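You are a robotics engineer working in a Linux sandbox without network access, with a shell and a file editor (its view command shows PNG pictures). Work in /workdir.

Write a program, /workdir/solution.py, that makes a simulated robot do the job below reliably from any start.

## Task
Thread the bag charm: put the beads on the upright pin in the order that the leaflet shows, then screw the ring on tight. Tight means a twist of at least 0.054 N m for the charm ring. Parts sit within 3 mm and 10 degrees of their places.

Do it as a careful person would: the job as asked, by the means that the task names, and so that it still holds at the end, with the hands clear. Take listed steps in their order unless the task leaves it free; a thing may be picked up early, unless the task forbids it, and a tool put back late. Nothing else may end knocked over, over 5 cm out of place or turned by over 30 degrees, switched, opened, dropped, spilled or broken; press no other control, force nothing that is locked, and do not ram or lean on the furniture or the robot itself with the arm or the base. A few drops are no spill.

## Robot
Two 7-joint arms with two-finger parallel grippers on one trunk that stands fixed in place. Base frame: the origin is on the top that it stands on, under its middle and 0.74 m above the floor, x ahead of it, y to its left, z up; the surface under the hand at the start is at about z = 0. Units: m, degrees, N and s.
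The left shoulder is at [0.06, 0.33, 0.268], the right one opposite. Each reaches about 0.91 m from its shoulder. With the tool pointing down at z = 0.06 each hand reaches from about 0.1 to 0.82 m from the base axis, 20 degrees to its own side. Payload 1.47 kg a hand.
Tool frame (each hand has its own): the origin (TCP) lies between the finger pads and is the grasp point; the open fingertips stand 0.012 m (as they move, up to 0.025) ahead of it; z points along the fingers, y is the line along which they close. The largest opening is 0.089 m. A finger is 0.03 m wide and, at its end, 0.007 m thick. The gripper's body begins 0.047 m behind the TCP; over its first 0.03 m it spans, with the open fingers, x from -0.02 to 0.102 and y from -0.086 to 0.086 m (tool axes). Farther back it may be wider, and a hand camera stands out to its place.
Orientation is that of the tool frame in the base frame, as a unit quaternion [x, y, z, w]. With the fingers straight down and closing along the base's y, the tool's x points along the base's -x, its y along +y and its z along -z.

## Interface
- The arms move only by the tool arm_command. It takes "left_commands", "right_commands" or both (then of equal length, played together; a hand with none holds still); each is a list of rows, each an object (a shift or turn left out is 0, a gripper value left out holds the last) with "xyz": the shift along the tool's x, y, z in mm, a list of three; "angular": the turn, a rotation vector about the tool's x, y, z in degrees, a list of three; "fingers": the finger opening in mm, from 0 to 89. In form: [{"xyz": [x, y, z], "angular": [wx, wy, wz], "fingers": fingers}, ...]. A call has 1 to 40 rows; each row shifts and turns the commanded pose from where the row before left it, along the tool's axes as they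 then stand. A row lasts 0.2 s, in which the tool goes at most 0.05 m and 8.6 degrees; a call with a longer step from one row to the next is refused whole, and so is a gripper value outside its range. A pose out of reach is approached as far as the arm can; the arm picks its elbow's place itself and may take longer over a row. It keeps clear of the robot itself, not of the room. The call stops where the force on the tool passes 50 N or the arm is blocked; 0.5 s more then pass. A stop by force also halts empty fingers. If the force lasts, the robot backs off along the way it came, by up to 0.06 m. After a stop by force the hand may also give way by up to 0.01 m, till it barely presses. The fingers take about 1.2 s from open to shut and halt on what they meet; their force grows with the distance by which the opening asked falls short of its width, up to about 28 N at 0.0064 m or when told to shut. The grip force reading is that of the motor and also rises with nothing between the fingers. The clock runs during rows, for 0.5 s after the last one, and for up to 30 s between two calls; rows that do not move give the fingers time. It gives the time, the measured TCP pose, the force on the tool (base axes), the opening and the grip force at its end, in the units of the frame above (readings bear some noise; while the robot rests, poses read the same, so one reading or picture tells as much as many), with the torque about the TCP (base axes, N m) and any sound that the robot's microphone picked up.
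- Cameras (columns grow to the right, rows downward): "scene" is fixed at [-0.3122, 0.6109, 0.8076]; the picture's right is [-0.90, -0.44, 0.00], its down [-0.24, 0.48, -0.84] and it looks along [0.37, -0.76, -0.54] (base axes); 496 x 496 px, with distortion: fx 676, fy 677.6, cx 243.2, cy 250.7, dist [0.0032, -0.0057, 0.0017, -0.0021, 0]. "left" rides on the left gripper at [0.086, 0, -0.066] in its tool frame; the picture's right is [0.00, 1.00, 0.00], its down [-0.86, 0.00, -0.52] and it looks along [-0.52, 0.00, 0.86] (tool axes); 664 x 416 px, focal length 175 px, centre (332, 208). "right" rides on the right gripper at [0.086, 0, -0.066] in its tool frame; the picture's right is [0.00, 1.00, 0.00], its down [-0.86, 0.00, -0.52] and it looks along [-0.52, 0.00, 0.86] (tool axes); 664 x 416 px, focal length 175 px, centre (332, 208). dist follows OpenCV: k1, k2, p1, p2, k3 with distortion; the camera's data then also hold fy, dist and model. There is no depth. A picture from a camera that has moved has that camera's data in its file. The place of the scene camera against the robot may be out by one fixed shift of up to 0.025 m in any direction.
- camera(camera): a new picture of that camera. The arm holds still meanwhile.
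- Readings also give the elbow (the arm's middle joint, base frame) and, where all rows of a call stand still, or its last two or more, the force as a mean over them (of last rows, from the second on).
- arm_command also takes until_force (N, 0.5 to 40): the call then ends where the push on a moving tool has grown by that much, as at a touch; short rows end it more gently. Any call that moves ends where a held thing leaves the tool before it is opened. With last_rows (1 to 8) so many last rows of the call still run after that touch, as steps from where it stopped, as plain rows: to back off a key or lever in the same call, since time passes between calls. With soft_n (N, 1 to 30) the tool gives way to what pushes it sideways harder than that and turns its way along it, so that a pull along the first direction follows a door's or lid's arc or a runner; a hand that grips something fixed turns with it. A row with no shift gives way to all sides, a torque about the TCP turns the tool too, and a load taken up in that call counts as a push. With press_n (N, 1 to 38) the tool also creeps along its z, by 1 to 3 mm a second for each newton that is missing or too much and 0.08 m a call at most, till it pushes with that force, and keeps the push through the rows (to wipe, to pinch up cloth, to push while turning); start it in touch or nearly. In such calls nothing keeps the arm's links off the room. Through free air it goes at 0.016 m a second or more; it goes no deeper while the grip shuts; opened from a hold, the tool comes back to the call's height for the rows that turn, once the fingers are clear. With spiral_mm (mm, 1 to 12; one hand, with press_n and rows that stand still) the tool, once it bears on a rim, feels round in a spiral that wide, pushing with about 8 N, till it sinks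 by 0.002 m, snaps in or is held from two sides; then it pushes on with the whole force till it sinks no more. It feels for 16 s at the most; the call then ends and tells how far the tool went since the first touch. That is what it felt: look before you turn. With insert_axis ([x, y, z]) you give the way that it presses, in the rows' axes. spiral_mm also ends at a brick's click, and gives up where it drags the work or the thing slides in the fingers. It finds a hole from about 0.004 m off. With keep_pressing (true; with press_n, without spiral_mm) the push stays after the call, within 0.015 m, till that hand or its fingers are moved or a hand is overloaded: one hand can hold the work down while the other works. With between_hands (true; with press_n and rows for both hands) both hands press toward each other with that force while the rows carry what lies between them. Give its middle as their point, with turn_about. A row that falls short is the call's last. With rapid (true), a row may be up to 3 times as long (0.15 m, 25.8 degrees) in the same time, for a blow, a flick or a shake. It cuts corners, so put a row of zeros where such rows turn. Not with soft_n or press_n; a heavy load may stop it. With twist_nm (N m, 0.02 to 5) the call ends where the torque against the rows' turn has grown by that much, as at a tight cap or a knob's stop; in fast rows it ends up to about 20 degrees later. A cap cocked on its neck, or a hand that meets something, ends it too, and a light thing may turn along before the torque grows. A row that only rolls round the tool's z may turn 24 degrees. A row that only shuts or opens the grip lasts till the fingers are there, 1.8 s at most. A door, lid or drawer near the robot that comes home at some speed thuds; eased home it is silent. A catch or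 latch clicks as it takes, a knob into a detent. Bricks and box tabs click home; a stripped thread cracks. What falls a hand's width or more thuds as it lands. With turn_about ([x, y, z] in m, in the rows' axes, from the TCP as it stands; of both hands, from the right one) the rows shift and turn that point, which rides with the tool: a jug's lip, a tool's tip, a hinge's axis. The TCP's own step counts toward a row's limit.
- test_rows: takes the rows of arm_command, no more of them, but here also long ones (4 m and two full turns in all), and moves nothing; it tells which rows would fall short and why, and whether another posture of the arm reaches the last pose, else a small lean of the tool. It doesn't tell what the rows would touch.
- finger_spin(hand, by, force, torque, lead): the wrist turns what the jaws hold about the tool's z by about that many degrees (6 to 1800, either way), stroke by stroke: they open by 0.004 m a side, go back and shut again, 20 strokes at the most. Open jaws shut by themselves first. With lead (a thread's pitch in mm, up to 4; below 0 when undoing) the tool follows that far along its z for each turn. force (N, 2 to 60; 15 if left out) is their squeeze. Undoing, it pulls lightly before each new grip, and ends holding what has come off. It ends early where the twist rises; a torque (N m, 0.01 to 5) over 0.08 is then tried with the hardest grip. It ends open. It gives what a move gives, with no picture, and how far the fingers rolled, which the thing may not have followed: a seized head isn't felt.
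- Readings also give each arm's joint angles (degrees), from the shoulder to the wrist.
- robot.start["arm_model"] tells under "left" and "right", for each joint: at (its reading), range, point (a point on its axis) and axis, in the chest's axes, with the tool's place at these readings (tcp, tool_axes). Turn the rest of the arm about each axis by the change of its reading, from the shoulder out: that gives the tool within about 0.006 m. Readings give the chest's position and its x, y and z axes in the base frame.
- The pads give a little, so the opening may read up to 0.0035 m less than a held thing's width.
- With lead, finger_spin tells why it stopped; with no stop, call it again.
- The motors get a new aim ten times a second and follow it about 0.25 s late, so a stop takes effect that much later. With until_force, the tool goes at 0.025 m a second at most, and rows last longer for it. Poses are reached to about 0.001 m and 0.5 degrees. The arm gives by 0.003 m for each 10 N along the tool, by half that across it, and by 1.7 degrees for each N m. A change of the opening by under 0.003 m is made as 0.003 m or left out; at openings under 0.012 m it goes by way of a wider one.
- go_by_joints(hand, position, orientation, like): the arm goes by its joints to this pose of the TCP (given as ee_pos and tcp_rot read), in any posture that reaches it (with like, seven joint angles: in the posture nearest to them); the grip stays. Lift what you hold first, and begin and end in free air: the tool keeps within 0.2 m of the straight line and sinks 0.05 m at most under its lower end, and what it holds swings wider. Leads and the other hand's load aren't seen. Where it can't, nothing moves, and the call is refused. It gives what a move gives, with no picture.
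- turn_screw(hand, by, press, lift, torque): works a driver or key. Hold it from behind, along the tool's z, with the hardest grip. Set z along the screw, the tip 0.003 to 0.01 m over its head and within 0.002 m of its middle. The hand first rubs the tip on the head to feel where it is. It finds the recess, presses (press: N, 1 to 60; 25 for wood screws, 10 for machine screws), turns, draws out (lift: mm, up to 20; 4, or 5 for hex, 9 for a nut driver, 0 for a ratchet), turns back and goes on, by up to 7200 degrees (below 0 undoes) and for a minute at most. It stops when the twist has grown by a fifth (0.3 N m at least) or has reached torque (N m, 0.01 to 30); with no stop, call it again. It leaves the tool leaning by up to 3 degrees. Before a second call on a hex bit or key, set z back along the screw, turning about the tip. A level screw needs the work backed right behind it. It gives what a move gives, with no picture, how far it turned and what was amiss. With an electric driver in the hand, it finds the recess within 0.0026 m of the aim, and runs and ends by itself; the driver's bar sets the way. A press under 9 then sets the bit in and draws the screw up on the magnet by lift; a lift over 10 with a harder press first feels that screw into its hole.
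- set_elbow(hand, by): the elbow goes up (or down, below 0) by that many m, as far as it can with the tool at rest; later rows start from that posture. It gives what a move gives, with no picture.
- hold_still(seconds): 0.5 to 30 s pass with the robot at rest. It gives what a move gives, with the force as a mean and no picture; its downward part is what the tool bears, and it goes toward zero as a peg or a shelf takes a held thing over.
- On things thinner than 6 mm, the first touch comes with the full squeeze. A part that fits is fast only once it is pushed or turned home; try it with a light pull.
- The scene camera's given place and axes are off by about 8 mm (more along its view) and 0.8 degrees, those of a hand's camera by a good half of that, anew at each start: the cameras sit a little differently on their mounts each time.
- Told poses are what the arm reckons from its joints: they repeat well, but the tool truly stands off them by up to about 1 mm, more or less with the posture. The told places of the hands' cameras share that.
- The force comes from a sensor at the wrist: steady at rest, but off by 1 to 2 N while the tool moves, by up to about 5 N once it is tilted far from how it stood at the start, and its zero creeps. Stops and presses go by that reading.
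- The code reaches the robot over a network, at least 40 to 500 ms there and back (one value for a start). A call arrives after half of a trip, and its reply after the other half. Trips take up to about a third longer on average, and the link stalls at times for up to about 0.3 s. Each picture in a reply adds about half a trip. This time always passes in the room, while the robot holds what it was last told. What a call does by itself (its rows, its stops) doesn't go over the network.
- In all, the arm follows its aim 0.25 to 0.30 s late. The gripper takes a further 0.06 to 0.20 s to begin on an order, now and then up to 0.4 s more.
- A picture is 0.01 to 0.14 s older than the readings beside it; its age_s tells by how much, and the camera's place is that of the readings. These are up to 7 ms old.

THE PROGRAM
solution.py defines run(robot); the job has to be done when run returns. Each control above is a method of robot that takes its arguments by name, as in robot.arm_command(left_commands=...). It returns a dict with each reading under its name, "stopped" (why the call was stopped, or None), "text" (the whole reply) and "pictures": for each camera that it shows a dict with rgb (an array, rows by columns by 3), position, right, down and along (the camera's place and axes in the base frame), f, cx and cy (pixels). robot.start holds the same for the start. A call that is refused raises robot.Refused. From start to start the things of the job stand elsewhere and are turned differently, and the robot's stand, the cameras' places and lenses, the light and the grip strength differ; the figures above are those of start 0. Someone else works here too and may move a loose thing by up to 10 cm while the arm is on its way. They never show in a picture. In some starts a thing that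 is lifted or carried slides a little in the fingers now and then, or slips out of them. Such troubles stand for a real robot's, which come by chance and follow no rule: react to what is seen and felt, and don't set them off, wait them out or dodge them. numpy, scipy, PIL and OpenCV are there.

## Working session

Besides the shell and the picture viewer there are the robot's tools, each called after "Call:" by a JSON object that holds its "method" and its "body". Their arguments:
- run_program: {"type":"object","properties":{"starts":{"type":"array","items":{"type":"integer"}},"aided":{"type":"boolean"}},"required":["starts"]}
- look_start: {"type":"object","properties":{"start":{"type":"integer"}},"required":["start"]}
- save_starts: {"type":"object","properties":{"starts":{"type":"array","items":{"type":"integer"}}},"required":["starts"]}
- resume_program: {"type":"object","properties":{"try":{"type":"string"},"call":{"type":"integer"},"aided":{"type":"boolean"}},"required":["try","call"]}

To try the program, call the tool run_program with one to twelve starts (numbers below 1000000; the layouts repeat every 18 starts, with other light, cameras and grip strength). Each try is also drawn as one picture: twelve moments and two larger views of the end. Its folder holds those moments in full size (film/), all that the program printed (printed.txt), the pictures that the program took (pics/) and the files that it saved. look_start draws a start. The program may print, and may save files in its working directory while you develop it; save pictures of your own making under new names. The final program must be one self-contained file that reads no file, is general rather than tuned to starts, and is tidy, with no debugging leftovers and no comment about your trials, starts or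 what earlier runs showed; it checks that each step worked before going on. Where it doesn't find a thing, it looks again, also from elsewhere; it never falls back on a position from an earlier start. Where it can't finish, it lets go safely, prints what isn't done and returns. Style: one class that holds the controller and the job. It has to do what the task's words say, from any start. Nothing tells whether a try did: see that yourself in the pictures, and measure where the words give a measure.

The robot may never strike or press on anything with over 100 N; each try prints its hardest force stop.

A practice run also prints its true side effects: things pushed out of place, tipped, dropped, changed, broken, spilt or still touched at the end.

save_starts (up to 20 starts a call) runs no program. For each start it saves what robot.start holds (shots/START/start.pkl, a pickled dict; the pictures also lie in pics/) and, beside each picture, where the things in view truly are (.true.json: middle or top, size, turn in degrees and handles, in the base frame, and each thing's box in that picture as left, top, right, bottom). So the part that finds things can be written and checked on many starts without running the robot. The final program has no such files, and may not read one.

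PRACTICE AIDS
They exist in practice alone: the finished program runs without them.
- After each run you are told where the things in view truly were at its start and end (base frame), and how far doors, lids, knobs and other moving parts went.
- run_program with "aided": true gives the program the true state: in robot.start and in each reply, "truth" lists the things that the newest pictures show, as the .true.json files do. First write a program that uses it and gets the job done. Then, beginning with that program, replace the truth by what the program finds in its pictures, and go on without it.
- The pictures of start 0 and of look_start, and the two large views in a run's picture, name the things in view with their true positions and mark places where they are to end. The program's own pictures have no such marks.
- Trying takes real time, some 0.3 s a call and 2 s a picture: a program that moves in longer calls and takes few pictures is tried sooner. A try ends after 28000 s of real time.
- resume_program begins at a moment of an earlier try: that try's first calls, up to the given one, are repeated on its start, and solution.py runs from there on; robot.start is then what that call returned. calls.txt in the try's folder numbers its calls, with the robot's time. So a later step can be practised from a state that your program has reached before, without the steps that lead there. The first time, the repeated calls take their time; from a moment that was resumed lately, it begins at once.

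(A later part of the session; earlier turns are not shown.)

```bash
cd /workdir && cat src/c_see.py
```

```text
    # ------------------------------------------------------------------ pictures

    @staticmethod
    def pixels(view, points):
        """Where the points show in a view: column and row."""
        seen = (points - view["position"]) @ view["axes"]
        return view["f"] * seen[..., :2] / np.maximum(seen[..., 2:], 1e-3) + [view["cx"] - 0.5, view["cy"] - 0.5]

    @staticmethod
    def rays(view, pixels):
        """The directions in which a view's pixels look."""
        slopes = (pixels - [view["cx"] - 0.5, view["cy"] - 0.5]) / view["f"]
        return slopes @ view["axes"].T[:2] + view["axes"][:, 2]

    @staticmethod
    def sample(image, pixels):
        return ndimage.map_coordinates(image, [pixels[..., 1], pixels[..., 0]], order=1, cval=np.nan)

    def beside(self, image, ends, offsets, count=8):
        """Samples along lines between pixels, one array for each offset to the lines' left."""
        first, run = ends[..., :1, :], np.diff(ends, axis=-2)
        left = run[..., ::-1] * [1, -1] / (np.linalg.norm(run, axis=-1, keepdims=True) + 1e-9)
        line = first + run * (np.arange(count)[:, None] + 0.5) / count
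        return np.array([self.sample(image, line + offset * left) for offset in offsets])

    def contrast(self, image, ends, gaps, full):
        """How much brighter the image is left of each line than right of it, from -1 to 1."""
        step = self.beside(image, ends, gaps) - self.beside(image, ends, np.negative(gaps))
        return np.nan_to_num(np.tanh(step / full)).mean((0, -1))

    def fit(self, score, guesses, spread, rounds=14):
        """The best numbers near the guesses and their score, by a random search that narrows."""
        best = np.atleast_2d(guesses)
        for narrowing in 0.72 ** np.arange(rounds):
            noise = narrowing * np.multiply(spread, self.random.normal(size=(240, len(spread))))
            tries = np.vstack([best, best[self.random.integers(len(best), size=240)] + noise])
            scores = score(tries)
            best = tries[np.argsort(-scores)[:8]]
        return best[0], scores.max()

    def calibrate(self, hand):
        """Find how the hand's camera sits on its mount, from the outline of the fingertips."""
        picture, (place, tool) = self.robot.start["pictures"][hand], self.pose(hand)
        opening = self.now[hand + "_grip_width"]
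        edges = np.array([[(-15.4, 0, -30), (-15.4, 0, -3)], [(-13, 0, 0), (11, 0, 0)],
                          [(14, 2.5, 0), (14, 6.5, 0)], [(14, 7.5, -1), (14, 7.5, -15)]]) / 1000
        edges += [0, opening / 2, self.finger_reach(opening)]
        edges = np.vstack([edges, edges[:, ::-1] * [1, -1, 1]])
        position = (picture["position"] - place) @ tool
        axes = tool.T @ np.column_stack([picture[name] for name in ("right", "down", "along")])
        grey = ndimage.gaussian_filter(picture["rgb"].mean(2), 0.7)

        def score(errors):
            rolled = Rotation.from_rotvec(errors[:, 3:] * axes[:, 2]).as_matrix() @ axes
            view = dict(picture, position=position + errors[:, None, None, :3], axes=rolled[:, None])
            return self.contrast(grey, self.pixels(view, edges), (1, 1.5, 5), 80).mean(1)

        error, _ = self.fit(score, np.zeros(4), (0.005, 0.005, 0.006, 0.01), 18)
        roll = Rotation.from_rotvec(error[3] * axes[:, 2]).as_matrix()
        self.mount[hand] = position + error[:3], roll @ axes

    def develop(self, picture, camera):
        """Make a view of a picture: true pose, even colours, and blanks where the robot is in the way."""
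        view = dict(picture, axes=np.column_stack([picture[name] for name in ("right", "down", "along")]))
        if camera in HANDS:
            (place, tool), (position, axes) = self.pose(camera), self.mount[camera]
            view.update(position=place + tool @ position, axes=tool @ axes)
        rgb = cv2.GaussianBlur(picture["rgb"].astype(np.float32), (0, 0), 0.6) + 1
        tints = (rgb / rgb.mean(2, keepdims=True))[(rgb.min(2) > 40) & (rgb.max(2) < 200)][::20]
        cast = np.median(tints, axis=0)
        for _ in range(5):
            cast = np.average(tints, axis=0, weights=1 / (((tints - cast) ** 2).sum(1) + 0.002) ** 2)
        view.update(self.layers(rgb / cast))
        view["blank"] = np.where(self.behind_robot(view, camera), np.nan, 0.0)
        return view

    @staticmethod
    def layers(rgb):
        rgb = np.nan_to_num(rgb, nan=1.0).astype(np.float32)
        return {"rgb": rgb, "hsv": cv2.cvtColor(rgb, cv2.COLOR_RGB2HSV), "light": np.log(rgb.mean(2))}

    def colours_at(self, view, points):
        pixels = self.pixels(view, points)
        return np.stack([self.sample(view["rgb"][..., i], pixels) for i in range(3)], -1)

    def behind_robot(self, view, camera):
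        """Marks the pixels that show the robot itself."""
        height, width = view["rgb"].shape[:2]
        rays = self.rays(view, np.stack(np.meshgrid(np.arange(1.5, width, 4), np.arange(1.5, height, 4)), -1))
        rays /= np.linalg.norm(rays, axis=2, keepdims=True)
        balls = [(x, y, z, 0.046) for x, y, *_ in self.pedestal_posts(FLANGE) for z in np.arange(0.03, 0.3, 0.03)]
        for hand in HANDS:
            joints, opening = self.now[hand + "_joint angles"], self.now[hand + "_grip_width"]
            centres, radii = self.body(hand, np.array([joints]), opening)
            keep = (radii < 0.01) | (np.arange(len(radii)) < len(ARM_BALLS)) | (hand != camera)
            balls += list(np.column_stack([centres[0], radii])[keep])
        offsets, radii = np.array(balls)[:, :3] - view["position"], np.array(balls)[:, 3]
        hidden = (rays @ offsets.T > np.sqrt(np.abs((offsets ** 2).sum(1) - radii ** 2))).any(2)
        if camera in HANDS:
            hidden[int(0.7 * len(hidden)):, int(0.2 * width / 4):int(0.8 * width / 4)] = True
        return cv2.resize(hidden.astype(np.uint8), (width, height)) > 0

    def look(self):
        return self.develop(self.robot.camera(camera=self.hand)["pictures"][self.hand], self.hand)

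    @staticmethod
    def tinted(view, hue, within, saturation):
        """How well each pixel has this hue and at least this saturation, from 0 to 1."""
        off = np.abs((view["hsv"][..., 0] - hue + 180) % 360 - 180)
        return np.clip(3 - 2 * off / within, 0, 1) * np.clip(view["hsv"][..., 1] / saturation, 0, 1) ** 2

    # ------------------------------------------------------------------ station and leaflet

    def placed(self, points, frames):
        """Points given in each of the frames (x, y, heading), in the base frame."""
        x, y, heading = np.reshape(np.transpose(frames), (3, -1) + (1,) * (np.ndim(points) - 1))
        return (points[..., :1] * self.level(heading) + points[..., 1:2] * self.level(heading + 90)
                + points[..., 2:] * UP + np.stack([x, y, 0 * x], -1))

    def box_outline(self, view, frames, box, top):
        """The outline of a flat box of the station as lines between pixels, for each frame."""
        corners = np.array([(box[0] + x * box[2], box[1] + y * box[3], top)
                            for x, y in ((1, -1), (1, 1), (-1, 1), (-1, -1), (1, -1))])
        ends = self.placed(np.stack([corners[:-1], corners[1:]], 1), frames)
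        facing = np.cross(view["position"] - ends[:, :, 0], ends[:, :, 1] - ends[:, :, 0])[..., 2] > 0
        ends[facing, :, 2] = 0.0
        return self.pixels(view, ends)

    def fit_station(self, views, guesses, spread):
        """The station's frame near the guesses: a wooden block between two dark mats. And its score."""
        layers = [(view, self.tinted(view, 30, 14, 0.35) + view["blank"], view["blank"] - view["light"])
                  for view in views]

        def score(frames):
            block = mats = 0.0
            for view, wood, dark in layers:
                block += self.contrast(wood, self.box_outline(view, frames, BLOCK, BLOCK_TOP), (1, 4), 1.0).mean(1)
                for mat in MATS:
                    mats += self.contrast(dark, self.box_outline(view, frames, mat, MAT_TOP), (1, 4), 0.3).mean(1)
            return np.maximum(block, 0.01) * (0.2 * len(views) + mats) / len(views) ** 2

        return self.fit(score, guesses, (spread, spread, 600 * spread))

    def find_station(self, view):
        """The likeliest frame of the station in a view, and its score."""
        grid = np.stack(np.meshgrid(np.arange(-0.3, 1, 0.005), np.arange(-1.1, 1.1, 0.005), [0.02]), -1)[:, :, 0]
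        wood = np.nan_to_num(self.sample(self.tinted(view, 30, 14, 0.35) + view["blank"], self.pixels(view, grid)))
        spot = ndimage.gaussian_filter(wood, 3) - 1.5 * ndimage.gaussian_filter(wood, 11)
        peaks = spot == ndimage.maximum_filter(spot, 15)
        return max((self.fit_station([view], [(x, y, turn) for turn in range(0, 360, 10)], 0.01)
                    for x, y, _ in grid[peaks][np.argsort(-spot[peaks])[:3]]), key=lambda found: found[1])

    def on_leaflet(self, across, up, frames):
        """Points of the leaflet's face in the base frame, for each frame of its lower edge."""
        slope = np.radians(LEAFLET_SLOPE)
        return self.placed(np.stack([across, up * np.cos(slope), up * np.sin(slope)], -1), frames)

    def fit_leaflet(self, views, guesses):
        """The leaflet's frame near the guesses, and its score.

        It is known by the lines between its panels and by the gold disc in the last one.
        """
        lines = np.array([[(x, ROWS[0]), (x, ROWS[-1])] for x in COLUMNS]
                         + [[(x, y), (0.0, y)] for y in ROWS[:-1] for x in COLUMNS[[0, -1]]])
        disc = 0.02 * self.level(np.arange(0, 360, 45)) + [COLUMNS[-2:].mean(), ROWS[-2:].mean() - 0.006, 0]
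        golds = [self.tinted(view, 42, 8, 0.45) + view["blank"] for view in views]
        for blur, spread in ((4, 0.012), (1.2, 0.004)):
            layers = [self.thin_lines(view, blur) for view in views]

            def score(frames):
                ends, total = self.on_leaflet(lines[..., 0], lines[..., 1], frames), 0.0
                spots = self.on_leaflet(disc[:, 0], disc[:, 1], frames)
                for view, layer, gold in zip(views, layers, golds):
                    pixels = self.pixels(view, ends)
                    turn = np.exp(-2j * np.radians(self.bearing(np.diff(pixels, axis=-2))))
                    total += np.nan_to_num((self.beside(layer, pixels, [0], 16)[0] * turn).real).mean((1, 2))
                    total += 0.04 * np.nan_to_num(self.sample(gold, self.pixels(view, spots))).mean(1)
                return total

            guesses, quality = self.fit(score, guesses, (spread, spread, 200 * spread), 8)
        return guesses, quality

    @staticmethod
    def thin_lines(view, blur):
        """Thin dark lines as complex numbers: how clear they are, and twice their direction."""
        xx, yy, xy = (ndimage.gaussian_filter(view["light"], 1.2, order=order) for order in ((0, 2), (2, 0), (1, 1)))
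        turn = yy - xx - 2j * xy
        depth = ndimage.grey_closing(view["light"], size=7) - view["light"]
        lines = turn / (np.abs(turn) + 0.005) * np.tanh(depth / 0.06) * (xx + yy > 0)
        return ndimage.gaussian_filter(lines, blur) + view["blank"]

    def find_leaflet(self, views):
        """Search for the leaflet behind the mats."""
        across, back, turn = np.mgrid[-0.25:0.25:0.02, 0.03:0.3:0.015, -32:33:4].reshape(3, -1)
        places = self.placed(np.column_stack([across, back, 0 * turn]), self.station)[0]
        return self.fit_leaflet(views, np.column_stack([places[:, :2], self.station[2] + turn]))

    def drawn_bead(self, patch, paper):
        """The bead drawn somewhere in a patch, on paper of that colour; None if it is too washed out to tell."""
        hue, saturation, value = np.moveaxis(self.layers(patch / paper)["hsv"], -1, 0)
        colour = ndimage.grey_erosion(saturation * np.minimum(1, value / 0.4), 5)
        if colour.max() > 0.2:
            return min(HUES, key=lambda kind: abs(self.wrap(hue.flat[colour.argmax()] - HUES[kind])))
        darkest = ndimage.grey_dilation(value, 7).min()
        return None if colour.max() > 0.12 else "black" if darkest < 0.4 else "white"

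    def panel_patches(self, panel):
        """Grids in mm round where a panel shows its bead, in the drawing and in the corner, and on bare paper."""
        (across, up), right, top = np.mgrid[-12:13, -6:13] / 1000, COLUMNS[panel % 4 + 1], ROWS[panel // 4]
        return np.vstack([self.on_leaflet(across + right - left, up + top - down, self.leaflet)
                          for left, down in ((0.0505, 0.035), (0.0105, 0.009), (0.022, 0.045))])

    def read_panel(self, views, panel):
        """The bead in a panel of the leaflet, or None unless sharp views agree on it."""
        (*patches, paper), votes = self.panel_patches(panel), {}
        for view, patch in itertools.product(views, patches):
            pixels = self.pixels(view, np.array([patch, paper])).reshape(2, -1, 2)
            if np.isfinite(self.sample(view["blank"], pixels)).all():
                name = self.drawn_bead(self.colours_at(view, patch), np.median(self.colours_at(view, paper), (0, 1)))
                sharpness = np.linalg.eigvalsh(np.cov(pixels[0].T))[0] / 11
                votes[name] = votes.get(name, 0.0) + (min(sharpness, 1.5) if name else 0.0)
        best = max(votes, key=votes.get, default=None)
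        return best if best and 4 * votes[best] - 3 * sum(votes.values()) > 0.6 else None

    # ------------------------------------------------------------------ parts

    def ground_at(self, point):
        """The height of what a part at this point stands on."""
        return max([top for box, top in zip(MATS + (BLOCK,), (MAT_TOP, MAT_TOP, BLOCK_TOP))
                    if self.box_distance(point, box, 1.0) < 0.001], default=0.0)

    def in_sight(self, eye, points):
        """Which of the points neither the leaflet, the pin, its block nor a post of the robot hides from the eye."""
        line = points + np.linspace(0.0, 0.9, 40)[:, None, None] * (eye - points)
        posts, _ = self.post_distance(line, np.vstack([self.robot_posts(), self.pin_posts()]))
        clear = np.minimum(posts.min(-1), self.box_distance(line, BLOCK, BLOCK_TOP)) > -0.002
        if self.leaflet is not None:
            clear &= self.leaflet_distance(line, self.leaflet) > -0.002
        return clear.all(0)

    @staticmethod
    def attitudes(kind):
        """The ways to rest that a part's outline tells apart: tilt, and yaw or the heading towards which it tilts."""
        upright = [(0, 90 if kind in SQUARE else 1)]
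        spans = {"ring": [(0, 180), (104, 360)], "gold": [(0, 1), (90, 180)]}.get(kind, upright)
        return [(tilt, yaw) for tilt, end in spans for yaw in range(0, end, 10 if tilt else 5)]

    def solids(self, kind):
        """An upright part as convex clouds of points, about its middle; for the ring, that of its nut."""
        width, height = SIZE[kind]
        rim = self.level(np.arange(0, 360, 20))
        if kind in ROUND:
            levels = np.linspace(-height / 2, height / 2, 7)
            return [np.vstack([np.sqrt(width ** 2 / 4 - z ** 2) * rim + z * UP for z in levels])]
        if kind == "ring":
            spokes = self.level(np.arange(0, 361, 30))
            loop = 0.0097 * spokes[:, [0, 2, 1]] + LOOP_FROM_NUT * UP
            wire = loop[:, None] + LOOP_WIRE / 2 * np.vstack([np.eye(3), -np.eye(3)])
            return [np.vstack([width / 2 * rim + z * UP for z in (-0.005, 0.005)]), *np.hstack([wire[:-1], wire[1:]])]
        if kind in SQUARE:
            rim = np.sqrt(2) * self.level(np.arange(45, 360, 90))
        return [np.vstack([width / 2 * rim + z * UP for z in (-height / 2, height / 2)])]

    def silhouette(self, kind, tilt, yaw, eye, level):
        """How a part covers a map in mm at this level over its foot, seen from an eye that far from the foot."""
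        turn = Rotation.from_euler("ZYZ", (yaw, tilt, 90 * (tilt > 0)), degrees=True).as_matrix()
        clouds = [(cloud @ turn.T, 255) for cloud in self.solids(kind)]
        middle = -clouds[0][0][:, 2].min() * UP
        if kind != "ring":
            end = np.sign(eye @ turn[:, 2]) * SIZE[kind][1] / 2 * UP
            clouds.append(((HOLE / 2 * self.level(np.arange(0, 360, 30)) + end) @ turn.T, 80))
        canvas = np.zeros((4 * 65, 4 * 65), np.uint8)
        for cloud, shade in clouds:
            rays = np.vstack([MAP_LIFT * UP, cloud + middle]) - eye
            flat = rays[:, :2] * (level - eye[2]) / rays[:, 2:]
            outline = cv2.convexHull(np.int32(16 * (4000 * (flat[1:] - flat[0]) + 129.5)))
            cv2.fillConvexPoly(canvas, outline, shade, shift=4)
        shape = cv2.resize(canvas, (65, 65), interpolation=cv2.INTER_AREA) / np.float32(255)
        return cv2.GaussianBlur(shape, (0, 0), np.hypot(5.5 * np.linalg.norm(eye), 0.8))

    @staticmethod
    def goldness(top, rim):
        """How far a pale blob's colours speak for gold that glares: brighter than white, and with a warm rim."""
        warmth = np.percentile((rim[:, 0] - rim[:, 2]) / (rim[:, 0] + 30), 75)
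        return np.clip((np.median(top, 0).min() - GLARE) / 1500 + warmth / 2 - 0.07, -0.1, 0.05)

    def kinds_by_colour(self, top, rim):
        """The kinds of part that may have these colours, each with a bonus to its likeness."""
        hue, saturation, _ = self.layers(np.median(top, 0)[None, None])["hsv"][0, 0]
        glare = max(np.median(top, 0).min() - GLARE, 0)
        if saturation < 0.13 or glare:
            return dict(dict.fromkeys(("gold", "ring"), self.goldness(top, rim)), white=-glare / 400)
        name = min(HUES, key=lambda kind: abs(self.wrap(hue - HUES[kind])))
        if name not in ("gold", "yellow"):
            return {name: 0.0}
        yellowness = min((hue - 44.5) / 3, (saturation - 0.42) / 0.1)
        return {"gold": 0.0, "ring": 0.0, "yellow": 0.04 * np.clip(yellowness, -1, 1)}

    def match(self, view, patch, foot, kinds):
        """The kind, place and attitude of the part that best explains a patch of a level map about this foot."""
        eye, found = view["position"] - foot, []
        for kind, bonus in kinds.items():
            for tilt, yaw in self.attitudes(kind):
                shape = self.silhouette(kind, tilt, yaw, eye, MAT_TOP + MAP_LIFT - foot[2])
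                overlap = cv2.matchTemplate(patch, shape, cv2.TM_CCORR) / np.linalg.norm(shape) / np.linalg.norm(patch)
                row, column = np.add(np.unravel_index(overlap[1:-1, 1:-1].argmax(), overlap[2:, 2:].shape), 1)
                near = overlap[row - 1:row + 2, column - 1:column + 2]
                nudge = [(c - a) / max(2 * (2 * b - a - c), 1e-4) for a, b, c in (near[1], near[:, 1])]
                shift = np.clip(nudge, -1, 1) + [column, row] - len(overlap) // 2
                found.append({"kind": kind, "tilt": tilt, "yaw": yaw, "at": foot + np.r_[shift, 0] / 1000,
                              "likeness": near[1, 1] + bonus - 0.03 * (tilt > 0)})
        best = max(found, key=lambda part: part["likeness"])
        rival = max([part["likeness"] for part in found if part["kind"] != best["kind"]], default=0.0)
        return dict(best, lead=min(best["likeness"] - rival, 0.03))

    def hole_axis(self, view, part):
        """The direction from a bead's middle to the darkest pit on it, and how deep that looks."""
        radius = SIZE[part["kind"]][1] / 2
        middle, steps = part["at"] + radius * UP, np.mgrid[-24:25, -24:25, :1].T[0] / 2000
        facing = Rotation.align_vectors([view["position"] - middle], [UP])[0].as_matrix()
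        light = ndimage.grey_opening(self.layers(self.colours_at(view, middle + steps @ facing.T))["light"], 7)
        xx, yy, xy = (ndimage.gaussian_filter(light, 2.6, order=order) for order in ((0, 2), (2, 0), (1, 1)))
        pits = 2 * (xx + yy - np.hypot(xx - yy, 2 * xy)) * (np.linalg.norm(steps, axis=2) < radius)
        step = steps.reshape(-1, 3)[pits.argmax()]
        return facing @ (step + np.sqrt(abs(radius ** 2 - step @ step)) * UP) / radius, pits.max()

    def judge(self, view, part):
        """Add to a part its range, longer in a slanting view, a bead's tilt by its hole, and whether that is sure."""
        eye, (axis, depth) = view["position"] - part["at"], self.hole_axis(view, part)
        part["range"] = eye @ eye / eye[2]
        outlined = part["kind"] in ("ring", "gold")
        part["sure"] = part["range"] < FAIR_RANGE and (outlined or depth > 0.05)
        if part["kind"] == "gold" and part["sure"] and not part["tilt"] and (depth < 0.05 or axis[2] < 0.8):
            part["likeness"] -= 0.1
        if outlined:
            return part
        if not part["sure"]:
            return dict(part, tilt=90 * (part["range"] < CLOSE_RANGE and (depth < 0.03 or axis[2] < 0.88)))
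        if part["kind"] in SQUARE and axis[2] < 0.6:
            return dict(part, tilt=90, yaw=self.bearing(axis) + self.wrap(part["yaw"] - self.bearing(axis), 90))
        if part["kind"] in ROUND and axis[2] < 0.88:
            return dict(part, tilt=np.clip(np.degrees(np.arccos(axis[2])), 43, 90), yaw=self.bearing(axis))
        return part

    def blobs(self, flat):
        """The bead-sized blobs in a level map: row, column, the blob cut out, and the kinds that it may be."""
        rgb, light, saturation = flat["rgb"], flat["light"], flat["hsv"][..., 1]
        pale, dark = light - 3 * np.maximum(saturation - 0.12, 0), -light - saturation
        gold, *tints = (self.tinted(flat, hue, within, 0.12) * np.sqrt(np.ptp(rgb, axis=2) / 60)
                        for hue, within in ((48, 22), (186, 25), (266, 25), (346, 20)))
        gold = np.where(rgb.min(2) > GLARE, ndimage.grey_closing(gold, 9), gold)
        gold_on_wood = self.tinted(flat, 47, 9, 0.3)
        maps = [(light, 0.08, 90), (pale, 0.15, 75), (dark, 0.2, 90)]
        maps += [(tint, 0.25, 55) for tint in [gold, gold_on_wood] + tints]
        for shown, least, closed in maps:
            spot = cv2.GaussianBlur(shown, (0, 0), 4) - cv2.GaussianBlur(shown, (0, 0), 8)
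            for row, column, inner, rim, outer in self.peaks(spot, least / 2):
                inside, outside = np.percentile(shown[inner], 30), np.percentile(shown[outer], closed)
                if inside - outside > least:
                    kinds = {"black": 0.0} if shown is dark else self.kinds_by_colour(rgb[inner], rgb[rim])
                    window = shown[row - 40:row + 41, column - 40:column + 41]
                    yield row, column, self.cut_out(window, inside, outside), kinds

    def white_rounds(self, flat):
        """Row, column and clearness of the outlines of white beads, which show even on ground as pale as they are."""
        rgb, light, saturation = flat["rgb"], flat["light"], flat["hsv"][..., 1]
        slope = ndimage.gaussian_filter(light, 1, order=(0, 1)) + 1j * ndimage.gaussian_filter(light, 1, order=(1, 0))
        edges = slope ** 2 / (abs(slope) ** 2 + 0.012 ** 2)
        cells = np.add.outer(1j * np.arange(-11, 12), np.arange(-11, 12))
        band = np.exp(-(abs(cells) - 8.2) ** 2)
        circle = band / band.sum() * np.exp(2j * np.angle(cells))
        roundness = cv2.filter2D(edges.real, -1, circle.real) + cv2.filter2D(edges.imag, -1, circle.imag)
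        for row, column, inner, rim, outer in self.peaks(roundness, 0.45):
            if (np.median(saturation[inner]) < 0.11 and self.goldness(rgb[inner], rgb[rim]) < -0.04
                    and np.median(light[inner]) > np.median(light[outer]) - 0.05):
                yield row, column, roundness[row, column]

    def peaks(self, spot, least):
        """Row and column of the peaks of a level map, and the cells on a bead there, on its rim and round it."""
        tops, circle = (spot == ndimage.maximum_filter(spot, 15)) & (spot > least), self.level(np.arange(0, 360, 18))
        for cell in np.argwhere(tops[40:-40, 40:-40]) + 40:
            yield *cell, *(tuple(np.rint(cell + radius * circle[:, :2]).astype(int).T) for radius in (4.7, 7.4, 12))

    def foot_under(self, view, point, height):
        """The foot of a part which the view shows at this point of the level map, `height` over that foot."""
        ray = point - view["position"]
        feet = [point + ray * (top + height - point[2]) / ray[2] - height * UP for top in (BLOCK_TOP, MAT_TOP, 0.0)]
        return next(foot for foot in feet if self.ground_at(foot) > foot[2] - 0.001)

    def shows(self, view, foot, radius):
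        """True if the view looks down on all within the radius round this place."""
        around, offset = foot + MAP_LIFT * UP + radius * self.level(np.arange(0, 360, 30)), view["position"] - foot
        return (np.hypot(*offset[:2]) < offset[2] + 0.03 and self.in_sight(view["position"], around).all()
                and np.isfinite(self.sample(view["blank"], self.pixels(view, around))).all())

    def find_parts(self, view, middle):
        """The parts that a view shows within 0.25 m of the middle."""
        steps = np.arange(-290, 291) / 1000
        grid = middle * [1, 1, 0] + np.stack(np.meshgrid(steps, steps, [MAT_TOP + MAP_LIFT]), -1)[:, :, 0]
        flat, found = self.layers(self.colours_at(view, grid)), []
        for row, column, patch, kinds in self.blobs(flat):
            foot = self.foot_under(view, grid[row, column], MAP_LIFT)
            if self.shows(view, foot, 0.008):
                found.append(self.match(view, patch, foot, kinds))
        for row, column, clearness in self.white_rounds(flat):
            foot = self.foot_under(view, grid[row, column], MAP_LIFT)
            expected = any(part["real"] and part["kind"] == "white" and np.linalg.norm(part["at"] - foot) < 0.007
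                           for part in self.parts)
            least = 0.72 if foot[2] > MAT_TOP / 2 else 0.45 if expected else 0.6
            if clearness > least and self.shows(view, foot, 0.008):
                likeness = max(0.87 + clearness / 15, 0.91)
                found.append(dict(kind="white", tilt=0, yaw=0, at=foot, likeness=likeness, lead=0.01))
        farthest = max(0.3, np.linalg.norm((middle - self.pin)[:2]) + 0.12)
        found = [self.judge(view, part) for part in found
                 if 0.011 < np.linalg.norm((part["at"] - self.pin)[:2]) < farthest]
        found = [part for part in found if part["likeness"] > (0.85 if part["at"][2] > MAT_TOP / 2 else 0.9)]
        found.sort(key=lambda part: -part["likeness"])
        return [part for i, part in enumerate(found)
                if all(np.linalg.norm(part["at"] - better["at"]) > 0.011 for better in found[:i])]

    @staticmethod
    def cut_out(window, inside, outside):
        """The blob in the middle of a window, scaled from the level outside it to the level inside."""
        patch = np.clip((window - outside) / (inside - outside), 0, 1.2)
        blobs, _ = ndimage.label(cv2.GaussianBlur(patch, (0, 0), 1.5) > 0.35)
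        own = blobs == np.bincount(blobs[35:46, 35:46].ravel(), minlength=2)[1:].argmax() + 1
        patch = patch * ndimage.binary_dilation(ndimage.binary_fill_holes(own), iterations=3) + 1e-6
        return cv2.GaussianBlur(np.float32(patch), (0, 0), 0.8)

    def slopes(self, view, points):
        """The edges met along the last axis of a grid of points STRIP_STEP apart, by colour, from -1 to 1."""
        shades = np.log(self.colours_at(view, points))
        return np.tanh(np.nan_to_num(ndimage.gaussian_filter1d(shades, 1.5, axis=-2, order=1)) / 0.04)

    def pin_offset(self, view):
        """The level direction across a view of the pin, how far along it the pin's end stands, and how surely.

        The end, with a bead close under it, is the line about which the view is most like its mirror image.
        """
        across = self.level(self.bearing(self.pin - view["position"]) + 90)
        up, out = STRIP_STEP * np.mgrid[-110:20:3, -80:81][..., None]
        edges = ndimage.gaussian_filter1d(self.slopes(view, self.pin + up * UP + out * across), 2, axis=0)
        columns = np.arange(-30, 31)
        reach = 45 if self.stack_top > PIN_TOP - 0.035 else 14
        likeness = -np.sum([edges[:, 80 + columns - k] * edges[:, 80 + columns + k] for k in range(2, reach)], 0)
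        likeness = likeness.mean((0, 2)) * np.exp(-(columns / 45) ** 2)
        return across, columns[likeness.argmax()] * STRIP_STEP, likeness.max()

    def held_likeness(self, view, aheads):
        """How well the edges between the fingers suit the held part, for each of these steps ahead of the toe."""
        kind, (forward, left) = self.held["kind"], self.level(self.heading() + np.array([0, 90]))
        aside, ahead = STRIP_STEP * np.mgrid[-28:29, -110:111][..., None]
        edges = self.slopes(view, self.where() + MAP_LIFT * UP + ahead * forward + aside * left)
        rim = np.sqrt(SIZE[kind][0] ** 2 / 4 - (kind not in SQUARE) * aside[:, :1] ** 2) / STRIP_STEP
        return -np.mean([edges[:, 110 + aheads - k] * edges[:, 110 + aheads + k] * np.exp(-((k - rim) / 6) ** 2)
                         for k in range(8, 50)], axis=(0, 1, 3))
```

```bash
cd /workdir && sed -n 1,340p src/d_job.py
```

```text
    # ------------------------------------------------------------------ looking round

    def staleness(self, place, reach):
        """How often a hand has already looked from about this place."""
        return sum(np.exp(-np.linalg.norm(place - other) / reach) for other in self.lookouts)

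    def look_at(self, point, height=TRAVEL_Z):
        """Carry a camera to where it sees the point, from a new side each time; the view, or None."""
        around = point + min(0.05, height / 4) * self.level(np.arange(0, 360, 45))
        routes = []
        for side in np.arange(0, 360, 20) + self.random.uniform(0, 20):
            toe = point * [1, 1, 0] - 0.13 * self.level(side) + height * UP
            hidden = 1 - self.in_sight(toe + 0.135 * UP, around).mean()
            averted = 1 - self.level(side) @ self.level(self.station[2] + 90)
            stale = self.staleness(toe, 0.05)
            routes += [{"poses": [self.stance(np.r_[toe[:2], z], side + turn) for z in (max(height, TRAVEL_Z), height)],
                        "cost": 3 * hidden + 0.4 * averted + 3 * stale + abs(turn) / 120}
                       for turn in ((0, 80, -80) if height < TRAVEL_Z else (0,))]
        route = self.go_to(HANDS, routes, OPENING)
        if route is None:
            return None
        self.move(route["poses"][1], step=0.01, until_force=5)
        self.lookouts.append(self.where())
        view = self.look()
        self.rise()
        return view

    def locate(self):
        """Find the station and its leaflet; gives the views that show them."""
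        fresh = [self.develop(self.robot.start["pictures"][camera], camera) for camera in HANDS + ("scene",)]
        first = fresh[:2]
        for self.hand in HANDS:
            self.rise(SURVEY_Z)
            self.fingers(OPENING)
        for lookout in ((0.25, -0.3, 0), (0.4, 0.3, 0), (0.35, 0, 0), (0.2, -0.6, 0), (0.2, 0.6, 0), (0.55, 0, 0)):
            self.station, quality = max(map(self.find_station, fresh), key=lambda found: found[1])
            close = []
            for _ in range(3 if quality > 0.35 else 0):
                close += filter(None, [self.look_at(self.pin * [1, 1, 0] + BLOCK_TOP * UP, SURVEY_Z)])
                if close:
                    self.station, quality = self.fit_station(close, [self.station, self.station + [0, 0, 180]], 0.015)
                    leaflet, clearness = self.find_leaflet(first + close)
                    if quality > 0.5 and clearness > 0.35:
                        self.leaflet = leaflet
                        return first + close
            fresh = [self.look_at(np.array(lookout), SURVEY_Z) or self.look()]
        raise RuntimeError("the pin and its leaflet were not found")

    def survey(self):
        """Look over the station and note the parts; gives the beads in the leaflet's order."""
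        views = self.locate()
        mats = self.placed(np.array(MATS)[:, :3] * [1, 1, 0], self.station)[0]
        views += filter(None, [self.look_at(mat + MAT_TOP * UP) for mat in mats])
        self.station, _ = self.fit_station(views[len(HANDS):], self.station, 0.003)
        self.leaflet, _ = self.fit_leaflet(views, self.leaflet)
        for view in views[len(HANDS):]:
            self.note_parts(view)
        order = []
        for panel in BEAD_PANELS:
            spot = self.panel_patches(panel)[0].mean((0, 1))
            for height in (TRAVEL_Z, 0.11, SURVEY_Z) * 3:
                if self.read_panel(views, panel):
                    break
                views += filter(None, [self.look_at(spot, max(height, spot[2] + 0.03))])
            order.append(self.read_panel(views, panel))
        if None in order:
            raise RuntimeError("the leaflet could not be read")
        return order

    @staticmethod
    def new_part(seen):
        """A thing off the mats counts as real only once two viewpoints have shown it at the same place."""
        return dict(seen, real=abs(seen["at"][2] - MAT_TOP) < 0.003, eyes=[], votes=dict.fromkeys(SIZE, 0.0),
                    tried=[], failures=0, stuck=0, missed=0, credit=1, leeway=0.0)

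    def note_parts(self, view):
        """Bring the list of loose parts up to date with a view; gives those that it shows.

        A black bead, or any part on the bare table, is easily missed, so it takes several views to strike one off.
        """
        shown, rest = [], self.parts
        for seen in self.find_parts(view, view["position"] + 0.06 * self.level(self.heading())):
            apart = [np.linalg.norm(part["at"] - seen["at"]) + 0.006 * (part["kind"] != seen["kind"]) for part in rest]
            part = rest.pop(np.argmin(apart)) if min(apart, default=1) < 0.016 else self.new_part(seen)
            part["votes"][seen["kind"]] += (seen["lead"] + 0.003) / seen["range"] ** 4
            part["kind"] = max(SIZE, key=part["votes"].get)
            moved = np.linalg.norm(part["at"] - seen["at"]) > 0.025 * seen["range"]
            part["eyes"] = [view["position"]] + part["eyes"] * (not moved)
            part["real"] |= np.ptp(part["eyes"], axis=0)[:2].max() > 0.06
            if part["tilt"] and not (moved or seen["sure"]):
                seen.update({key: part[key] for key in ("tilt", "yaw", "sure")})
            better = seen["range"] < part["range"] + 0.02 or part["tilt"] and seen["range"] < FAIR_RANGE
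            if part["kind"] == seen["kind"] and (moved or better):
                part.update(seen)
            most = 6 if part["kind"] == "black" else 4 if part["at"][2] < MAT_TOP / 2 else 1
            part["credit"] = min(part["credit"] + 1, most)
            shown.append(part)
        for part in rest:
            part["credit"] -= self.plain_to_see(view, part["at"])
        self.parts = shown + [part for part in rest if part["credit"] > 0]
        return shown

    def plain_to_see(self, view, place):
        """True if the view is near enough to a place, and free enough, to show a part there for sure."""
        offset = view["position"] - place
        return np.linalg.norm(offset) < min(0.4, 1.2 * offset[2]) and self.shows(view, place, 0.018)

    def search(self):
        """Look at the place nearest to the last loss, or to the pin, that the search has not seen yet."""
        if not self.unseen:
            x, y, dx, dy = BENCH
            grid = np.mgrid[x - dx:x + dx:0.03, y - dy:y + dy:0.03, MAT_TOP:MAT_TOP:1j].reshape(3, -1).T
            places, origin = self.placed(grid, self.station)[0], self.pin if self.lost_at is None else self.lost_at
            places = places[(self.leaflet_distance(places, self.leaflet) > 0)
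                            & (self.post_distance(places, self.robot_posts())[1].min(1) > 0)]
            self.unseen = sorted(places, key=lambda place: np.linalg.norm(place - origin))
        place = self.unseen[0]
        self.unseen = [other for other in self.unseen if np.linalg.norm(other - place) > 0.05]
        view = self.close_look(place)
        self.note_parts(view)
        self.unseen = [other for other in self.unseen if not self.plain_to_see(view, other)]

    def close_look(self, place):
        """A view of a place from as near as is safe."""
        return self.look_at(place, 0.11) or self.look_at(place) or self.look_at(place, SURVEY_Z) or self.look()

    def confirm(self, part, view):
        """Note a view's parts; True if it bears this one out. The third miss in a row strikes the part off."""
        kind = part["kind"]
        there = any(part is each for each in self.note_parts(view)) and part["kind"] == kind and part["real"]
        part["missed"] = 0 if there else part["missed"] + 1
        self.parts = [other for other in self.parts if other["missed"] < 3]
        return there

    def choose(self, kind):
        """A loose part of this kind, from left to right along the mats. Searches while too few are known."""
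        for looks in itertools.count():
            parts = [part for part in self.parts if part["kind"] == kind and part["real"]]
            promising = sum(part["failures"] % 4 < 3 for part in parts)
            if promising >= self.needed.count(kind) or looks >= (4 if parts else 80):
                break
            doubtful = [part for part in self.parts if part["kind"] == kind and not part["real"]]
            if doubtful and looks % 2:
                part = max(doubtful, key=lambda part: part["likeness"] + 0.05 * (part["sure"] - part["missed"]))
                self.confirm(part, self.close_look(part["at"]))
            else:
                self.search()
        if not parts:
            raise RuntimeError(f"no {kind} part is to be seen")
        return min(parts, key=lambda part: part["failures"] // 3 + (part["at"][2] < MAT_TOP / 2)
                   + part["at"] @ self.level(self.station[2]))

    def forget_doubtful(self):
        self.parts, self.unseen = [part for part in self.parts if part["real"]], []

    # ------------------------------------------------------------------ picking

    def pedestal_gap(self, pose, opening):
        """Distance from the fingers' edges to the nearer pedestal."""
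        edges = np.meshgrid([-0.015, 0.015], np.outer([1, -1], opening / 2 + np.array([0, 0.007])),
                            self.finger_reach(opening) - np.arange(0, 0.04, 0.002))
        points = pose[0] + np.reshape(edges, (3, -1)).T @ pose[1].T
        return self.post_distance(points, self.pedestal_posts(HOUSING))[0].min()

    def stud_gap(self, pose, opening, ground):
        """How far fingers that shut in this pose stay from the mats' pegs and edges."""
        rim = np.clip(2 * self.level(np.arange(0, 360, 2)), -1, 1)
        edges = [rim * [dx, dy, 0] + [x, y, MAT_TOP] for x, y, dx, dy in MATS if ground < MAT_TOP / 2]
        x, y, z = ((self.placed(np.vstack([PEGS, *edges]), self.station)[0] - pose[0]) @ pose[1]).T
        gaps = [abs(x) - 0.015, z - TOE[2], abs(y) - min(opening, 0.05) / 2 - 0.0075, 0.0065 - abs(y)]
        return np.max(gaps, 0).min() - 0.0025

    def movable(self, part):
        """True if the part may be set aside to make way for another."""
        return (part["real"] and part["kind"] in self.needed and part["failures"] < 5
                and all(part is not other for other in self.waiting))

    def ground_route(self, part, grip, least=OPENING):
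        """The way down to a pose that has the fingers round a part on the ground, or None.

        The robot moves its fingers no nearer than 10 mm to a pedestal. Beside one, they come
        in wide and shut past it.
        """
        (place, tool), others = grip, [other for other in self.parts if other is not part]
        widths = np.r_[np.arange(least, WIDEST - 0.003, 0.005), WIDEST]
        margin = BODY_MARGIN - part["leeway"] / 4
        opening = next((width for width in widths if self.pedestal_gap(grip, width) > margin), None)
        passing = opening and min(self.pedestal_gap(grip, width) for width in np.linspace(0.014, opening, 5))
        if not opening or passing < 0.0012:
            return None
        balls = np.vstack([self.hand_balls(width) for width in np.arange(opening, 0.012, -0.008)])
        centres, radii = place + balls[:, :3] @ tool.T, balls[:, 3]
        posts = np.vstack([self.pin_posts(), self.pedestal_posts(FLANGE)])
        fixed = [self.stud_gap(grip, opening, part["at"][2]), passing - 0.004,
                 (self.box_distance(centres, BLOCK, BLOCK_TOP) - radii).min() - 0.002,
                 (self.leaflet_distance(centres, self.leaflet) - radii).min(),
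                 (self.post_distance(centres, posts)[0].min(1) - radii).min()]
        loose = [(self.post_distance(centres, self.part_posts(other))[0].min(1) - radii).min() for other in others]
        costs = 3 * np.logaddexp(0, -np.array(loose + fixed) / 0.0016)
        blocking = [i for i, other in enumerate(others) if loose[i] < 0 and self.movable(other)]
        costs[blocking] = DETOUR + costs[blocking] / 10
        hover = place - 0.06 * tool[:, 2]
        return {"poses": [(hover + (TRAVEL_Z - 0.05) * UP, tool), (hover, tool), grip], "opening": opening,
                "in_the_way": [others[i] for i in blocking],
                "cost": costs.sum() + max(20 * (opening - OPENING), 200 * (OPENING - opening))}

    def settings(self, kind, middle, axis):
        """For each lean, the cost of setting down upright a part held with this middle and axis, and its fall."""
        up = np.column_stack([np.sin(np.radians(LEANS)), 0 * LEANS, -np.cos(np.radians(LEANS))])
        tilt = np.degrees(np.arccos(np.clip(up @ axis if kind == "ring" else abs(up @ axis), -1, 1)))
        lowest = np.maximum(up @ (middle - TOE), up @ (middle - TOE * [-1, 1, 1]))
        fall = np.maximum(lowest - self.middle_height(kind), 0)
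        return (tilt / 15) ** 2 + (fall / 0.003) ** 2, fall

    def pick_route(self, part, heading, lean, aside):
        """The best way to take a part at this heading and lean, more or less far ahead of the toe; or None.

        With the hand `aside` of the part, one finger sweeps it to the other. A lying ring is taken across its loop.
        """
        kind, tilt, routes = part["kind"], part["tilt"], []
        period = 180 if kind == "ring" else 90 if kind in SQUARE or kind == "gold" and tilt else 1
        askew = abs(self.wrap(heading - part["yaw"], period))
        axis = np.sin(np.radians(tilt)) * self.level(part["yaw"]) + np.cos(np.radians(tilt)) * UP
        side, slope = np.copysign(1, lean), np.tan(np.radians(max(abs(lean), 1)))
        aheads = np.linspace(0.0045 * (1 - slope) / (1 + slope), min(0.0055 / slope, 0.024), 6 * (askew <= 30))
        target = foot = part["at"] + aside * self.level(heading + 90)
        width = SIZE[kind][int(kind == "gold" and abs(axis @ self.level(heading + 90)) > 0.8)]
        openings = [OPENING + 2 * abs(aside)] + [NARROW] * (aside == 0)
        if kind == "ring" and tilt:
            target, width = foot + LOOP_FROM_NUT * axis * [1, 1, 0], LOOP_WIDTH + 0.001
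            aheads, openings = aheads[:1], [LOOP_OPENING + 2 * abs(aside)]
        for ahead, least in itertools.product(aheads, openings):
            toe = target - side * ahead * self.level(heading) + (TOE_LIFT - ahead * slope / 6) * UP
            place, tool = self.stance(toe, heading, lean, TOE * [side, 1, 1])
            route = self.ground_route(part, (place, tool), least)
            if route:
                route.update(heading=heading, lean=lean, aside=aside, width=width, axis=axis @ tool,
                             middle=(foot + self.middle_height(kind, tilt) * UP - place) @ tool,
                             ready=lean == LEAN and not (tilt or aside))
                route["cost"] += (ahead * slope / 0.003) ** 2 + (askew / 14) ** 2 + abs(aside) / 0.005
                route["cost"] += self.staleness(route["poses"][1][0] + tool @ TOE, 0.015)
                route["cost"] += 3 * sum(abs(self.wrap(heading - each)) < 12 for each in part["tried"])
                if not route["ready"]:
                    setting = self.settings(kind, route["middle"], route["axis"])[0].min()
                    route["cost"] += DETOUR + min(3 * np.sqrt(setting), 8)
                routes.append(route)
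        return min(routes, key=lambda route: route["cost"], default=None)

    def go_over(self, part):
        """Bring a hand over the part; gives the route down to it.

        Only a hard case is tried at every lean, and at last from aside and with leeway to brush things.
        """
        utmost = min(17 + 7 * part["stuck"], 45)
        for leans, step, asides, leeway, limit in (([LEAN], 5, [0], 0, DETOUR), (LEANS, 10, [0], 0, 17),
                                                   (LEANS, 10, [0, -0.01, 0.01, -0.02, 0.02], 0.008, utmost)):
            part["leeway"] = leeway
            routes = [self.pick_route(part, part["yaw"] + turn, lean, aside)
                      for lean in leans for turn in range(0, 360, step) for aside in asides]
            routes = [route for route in routes if route and route["cost"] < limit]
            route = self.go_to(self.threaders, routes, OPENING, part)
            if route:
                return route
        return None

    def reach_down(self, route):
        """Bring the fingers down a route till they touch the ground; True unless they met something sooner."""
        hover, (place, tool) = route["poses"][1:3]
        self.move(hover, (place - 0.03 * tool[:, 2], tool), until_force=6)
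        if not self.now["stopped"]:
            self.move((place, tool), step=0.003, until_force=4)
        if np.linalg.norm(self.pose()[0] - place) > 0.004:
            return False
        self.feel_down(0.014)
        return True

    def stand_by(self, part, route):
        """From touching the ground, bring the fingers to the route's grip; True if they got there."""
        place, tool = route["poses"][2]
        corners = np.array([(x, 0, self.finger_reach(self.reading("grip_width"))) for x in (-0.015, 0.015)])
        raised = min(self.where(corner)[2] for corner in corners) - part["at"][2]
        goal = place + (raised if abs(raised) < 0.002 else 0.0) * UP
        goal[2] = max(goal[2], self.pose()[0][2] + 0.0005)
        return self.settle(goal, tool, -tool[:, 2]) < 0.0015

    def back_out(self):
        """Take the hand up from the ground: off any peg, and out from under the pedestal if it is there."""
        place, tool = self.pose()
        if self.pedestal_gap((place + 0.03 * UP, tool), 0.013) < 0.013:
            nearest = min(self.pedestal_posts(FLANGE)[:, :2], key=lambda post: np.linalg.norm(post - place[:2]))
            outward = self.level(self.bearing(place[:2] - nearest))
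            lift = 0.005 * UP + 0.001 * outward
            if self.pedestal_gap((place + lift, tool), self.reading("grip_width")) > 0.002:
                self.shift(lift, step=0.003)
            self.shift(0.003 * UP + 0.016 * outward, step=0.005)
        else:
            self.shift(0.03 * UP, step=0.005)
        self.shift(-0.04 * tool[:, 2], step=0.008)
        self.rise()

    def sliding_distance(self, points, part):
        """Distance to what is in the way of things that slide on the part's ground."""
        pegs = [(x, y, 0.002, -1, z) for x, y, z in self.placed(PEGS, self.station)[0]]
        posts, _ = self.post_distance(points, np.vstack([pegs, self.robot_posts(), self.posts(part)]))
        boxes = [(BLOCK, BLOCK_TOP)] + [(mat, MAT_TOP) for mat in MATS]
        steps = [self.box_distance(points, box, top) for box, top in boxes if top > part["at"][2] + 0.003]
        return np.min([posts.min(-1), self.leaflet_distance(points, self.leaflet), *steps], 0)

    def push_route(self, part, heading, skew, lean, roll, length):
        """The way to push a part towards a heading with the side of the shut fingers, or None.

        The hand leans across that heading, give or take `skew`, so that the fingers reach under a pedestal's housing.
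        """
        facing = heading + np.sign(lean) * skew
        ahead, face, across = self.level(np.array([heading, facing, facing + 90]))
        tool = self.stance(part["at"], facing + 90, lean)[1] @ Rotation.from_euler("z", roll, degrees=True).as_matrix()
        tip = part["at"] - 0.023 * face + 0.001 * np.sign(lean) * across + (TOE_LIFT + 0.007 * abs(tool[2, 1])) * UP
        places = tip - tool[:, 2] * self.finger_reach(0.0) + np.outer(np.linspace(-0.006, length, 7), ahead)
        room = self.sliding_distance(part["at"] + 0.004 * UP + np.outer(np.linspace(0.01, length, 9), ahead), part)
        if (room.min() < 0.006 or room[-1] < 0.015
                or any(self.pedestal_gap((place, tool), 0.0) < BODY_MARGIN for place in places)):
            return None
        balls, hover = self.hand_balls(0.0), places[0] - 0.06 * tool[:, 2]
        centres, radii = places[:, None] + balls[:, :3] @ tool.T, balls[:, 3]
        body = self.post_distance(centres, self.pedestal_posts(HOUSING))[0].min(-1) - 1.6 * BODY_MARGIN * (radii > 0.01)
        gap = (np.minimum(self.sliding_distance(centres, part), body) - radii).min()
        poses = [(place, tool) for place in (hover + (TRAVEL_Z - 0.05) * UP, hover, places[0], places[-1])]
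        cost = 3 * np.logaddexp(0, -gap / 0.0016) + 0.1 / room[-1] + skew / 8
        return {"poses": poses, "end": part["at"] + length * ahead, "cost": cost} if gap > -0.002 else None

    def push_free(self, part):
        """Push a part out of a corner, to where it has more room."""
        if not self.confirm(part, self.close_look(part["at"])):
            return
        routes = [self.push_route(part, *way) for way in itertools.product(
            range(0, 360, 10), (0, 20, 40), (-56, -50, -42, 0, 42, 50, 56), (90, -90), (PUSH, 0.6 * PUSH))]
        part["leeway"] = 0.002
        route = self.go_to(HANDS, list(filter(None, routes)), 0.0, part)
        if route is None:
```

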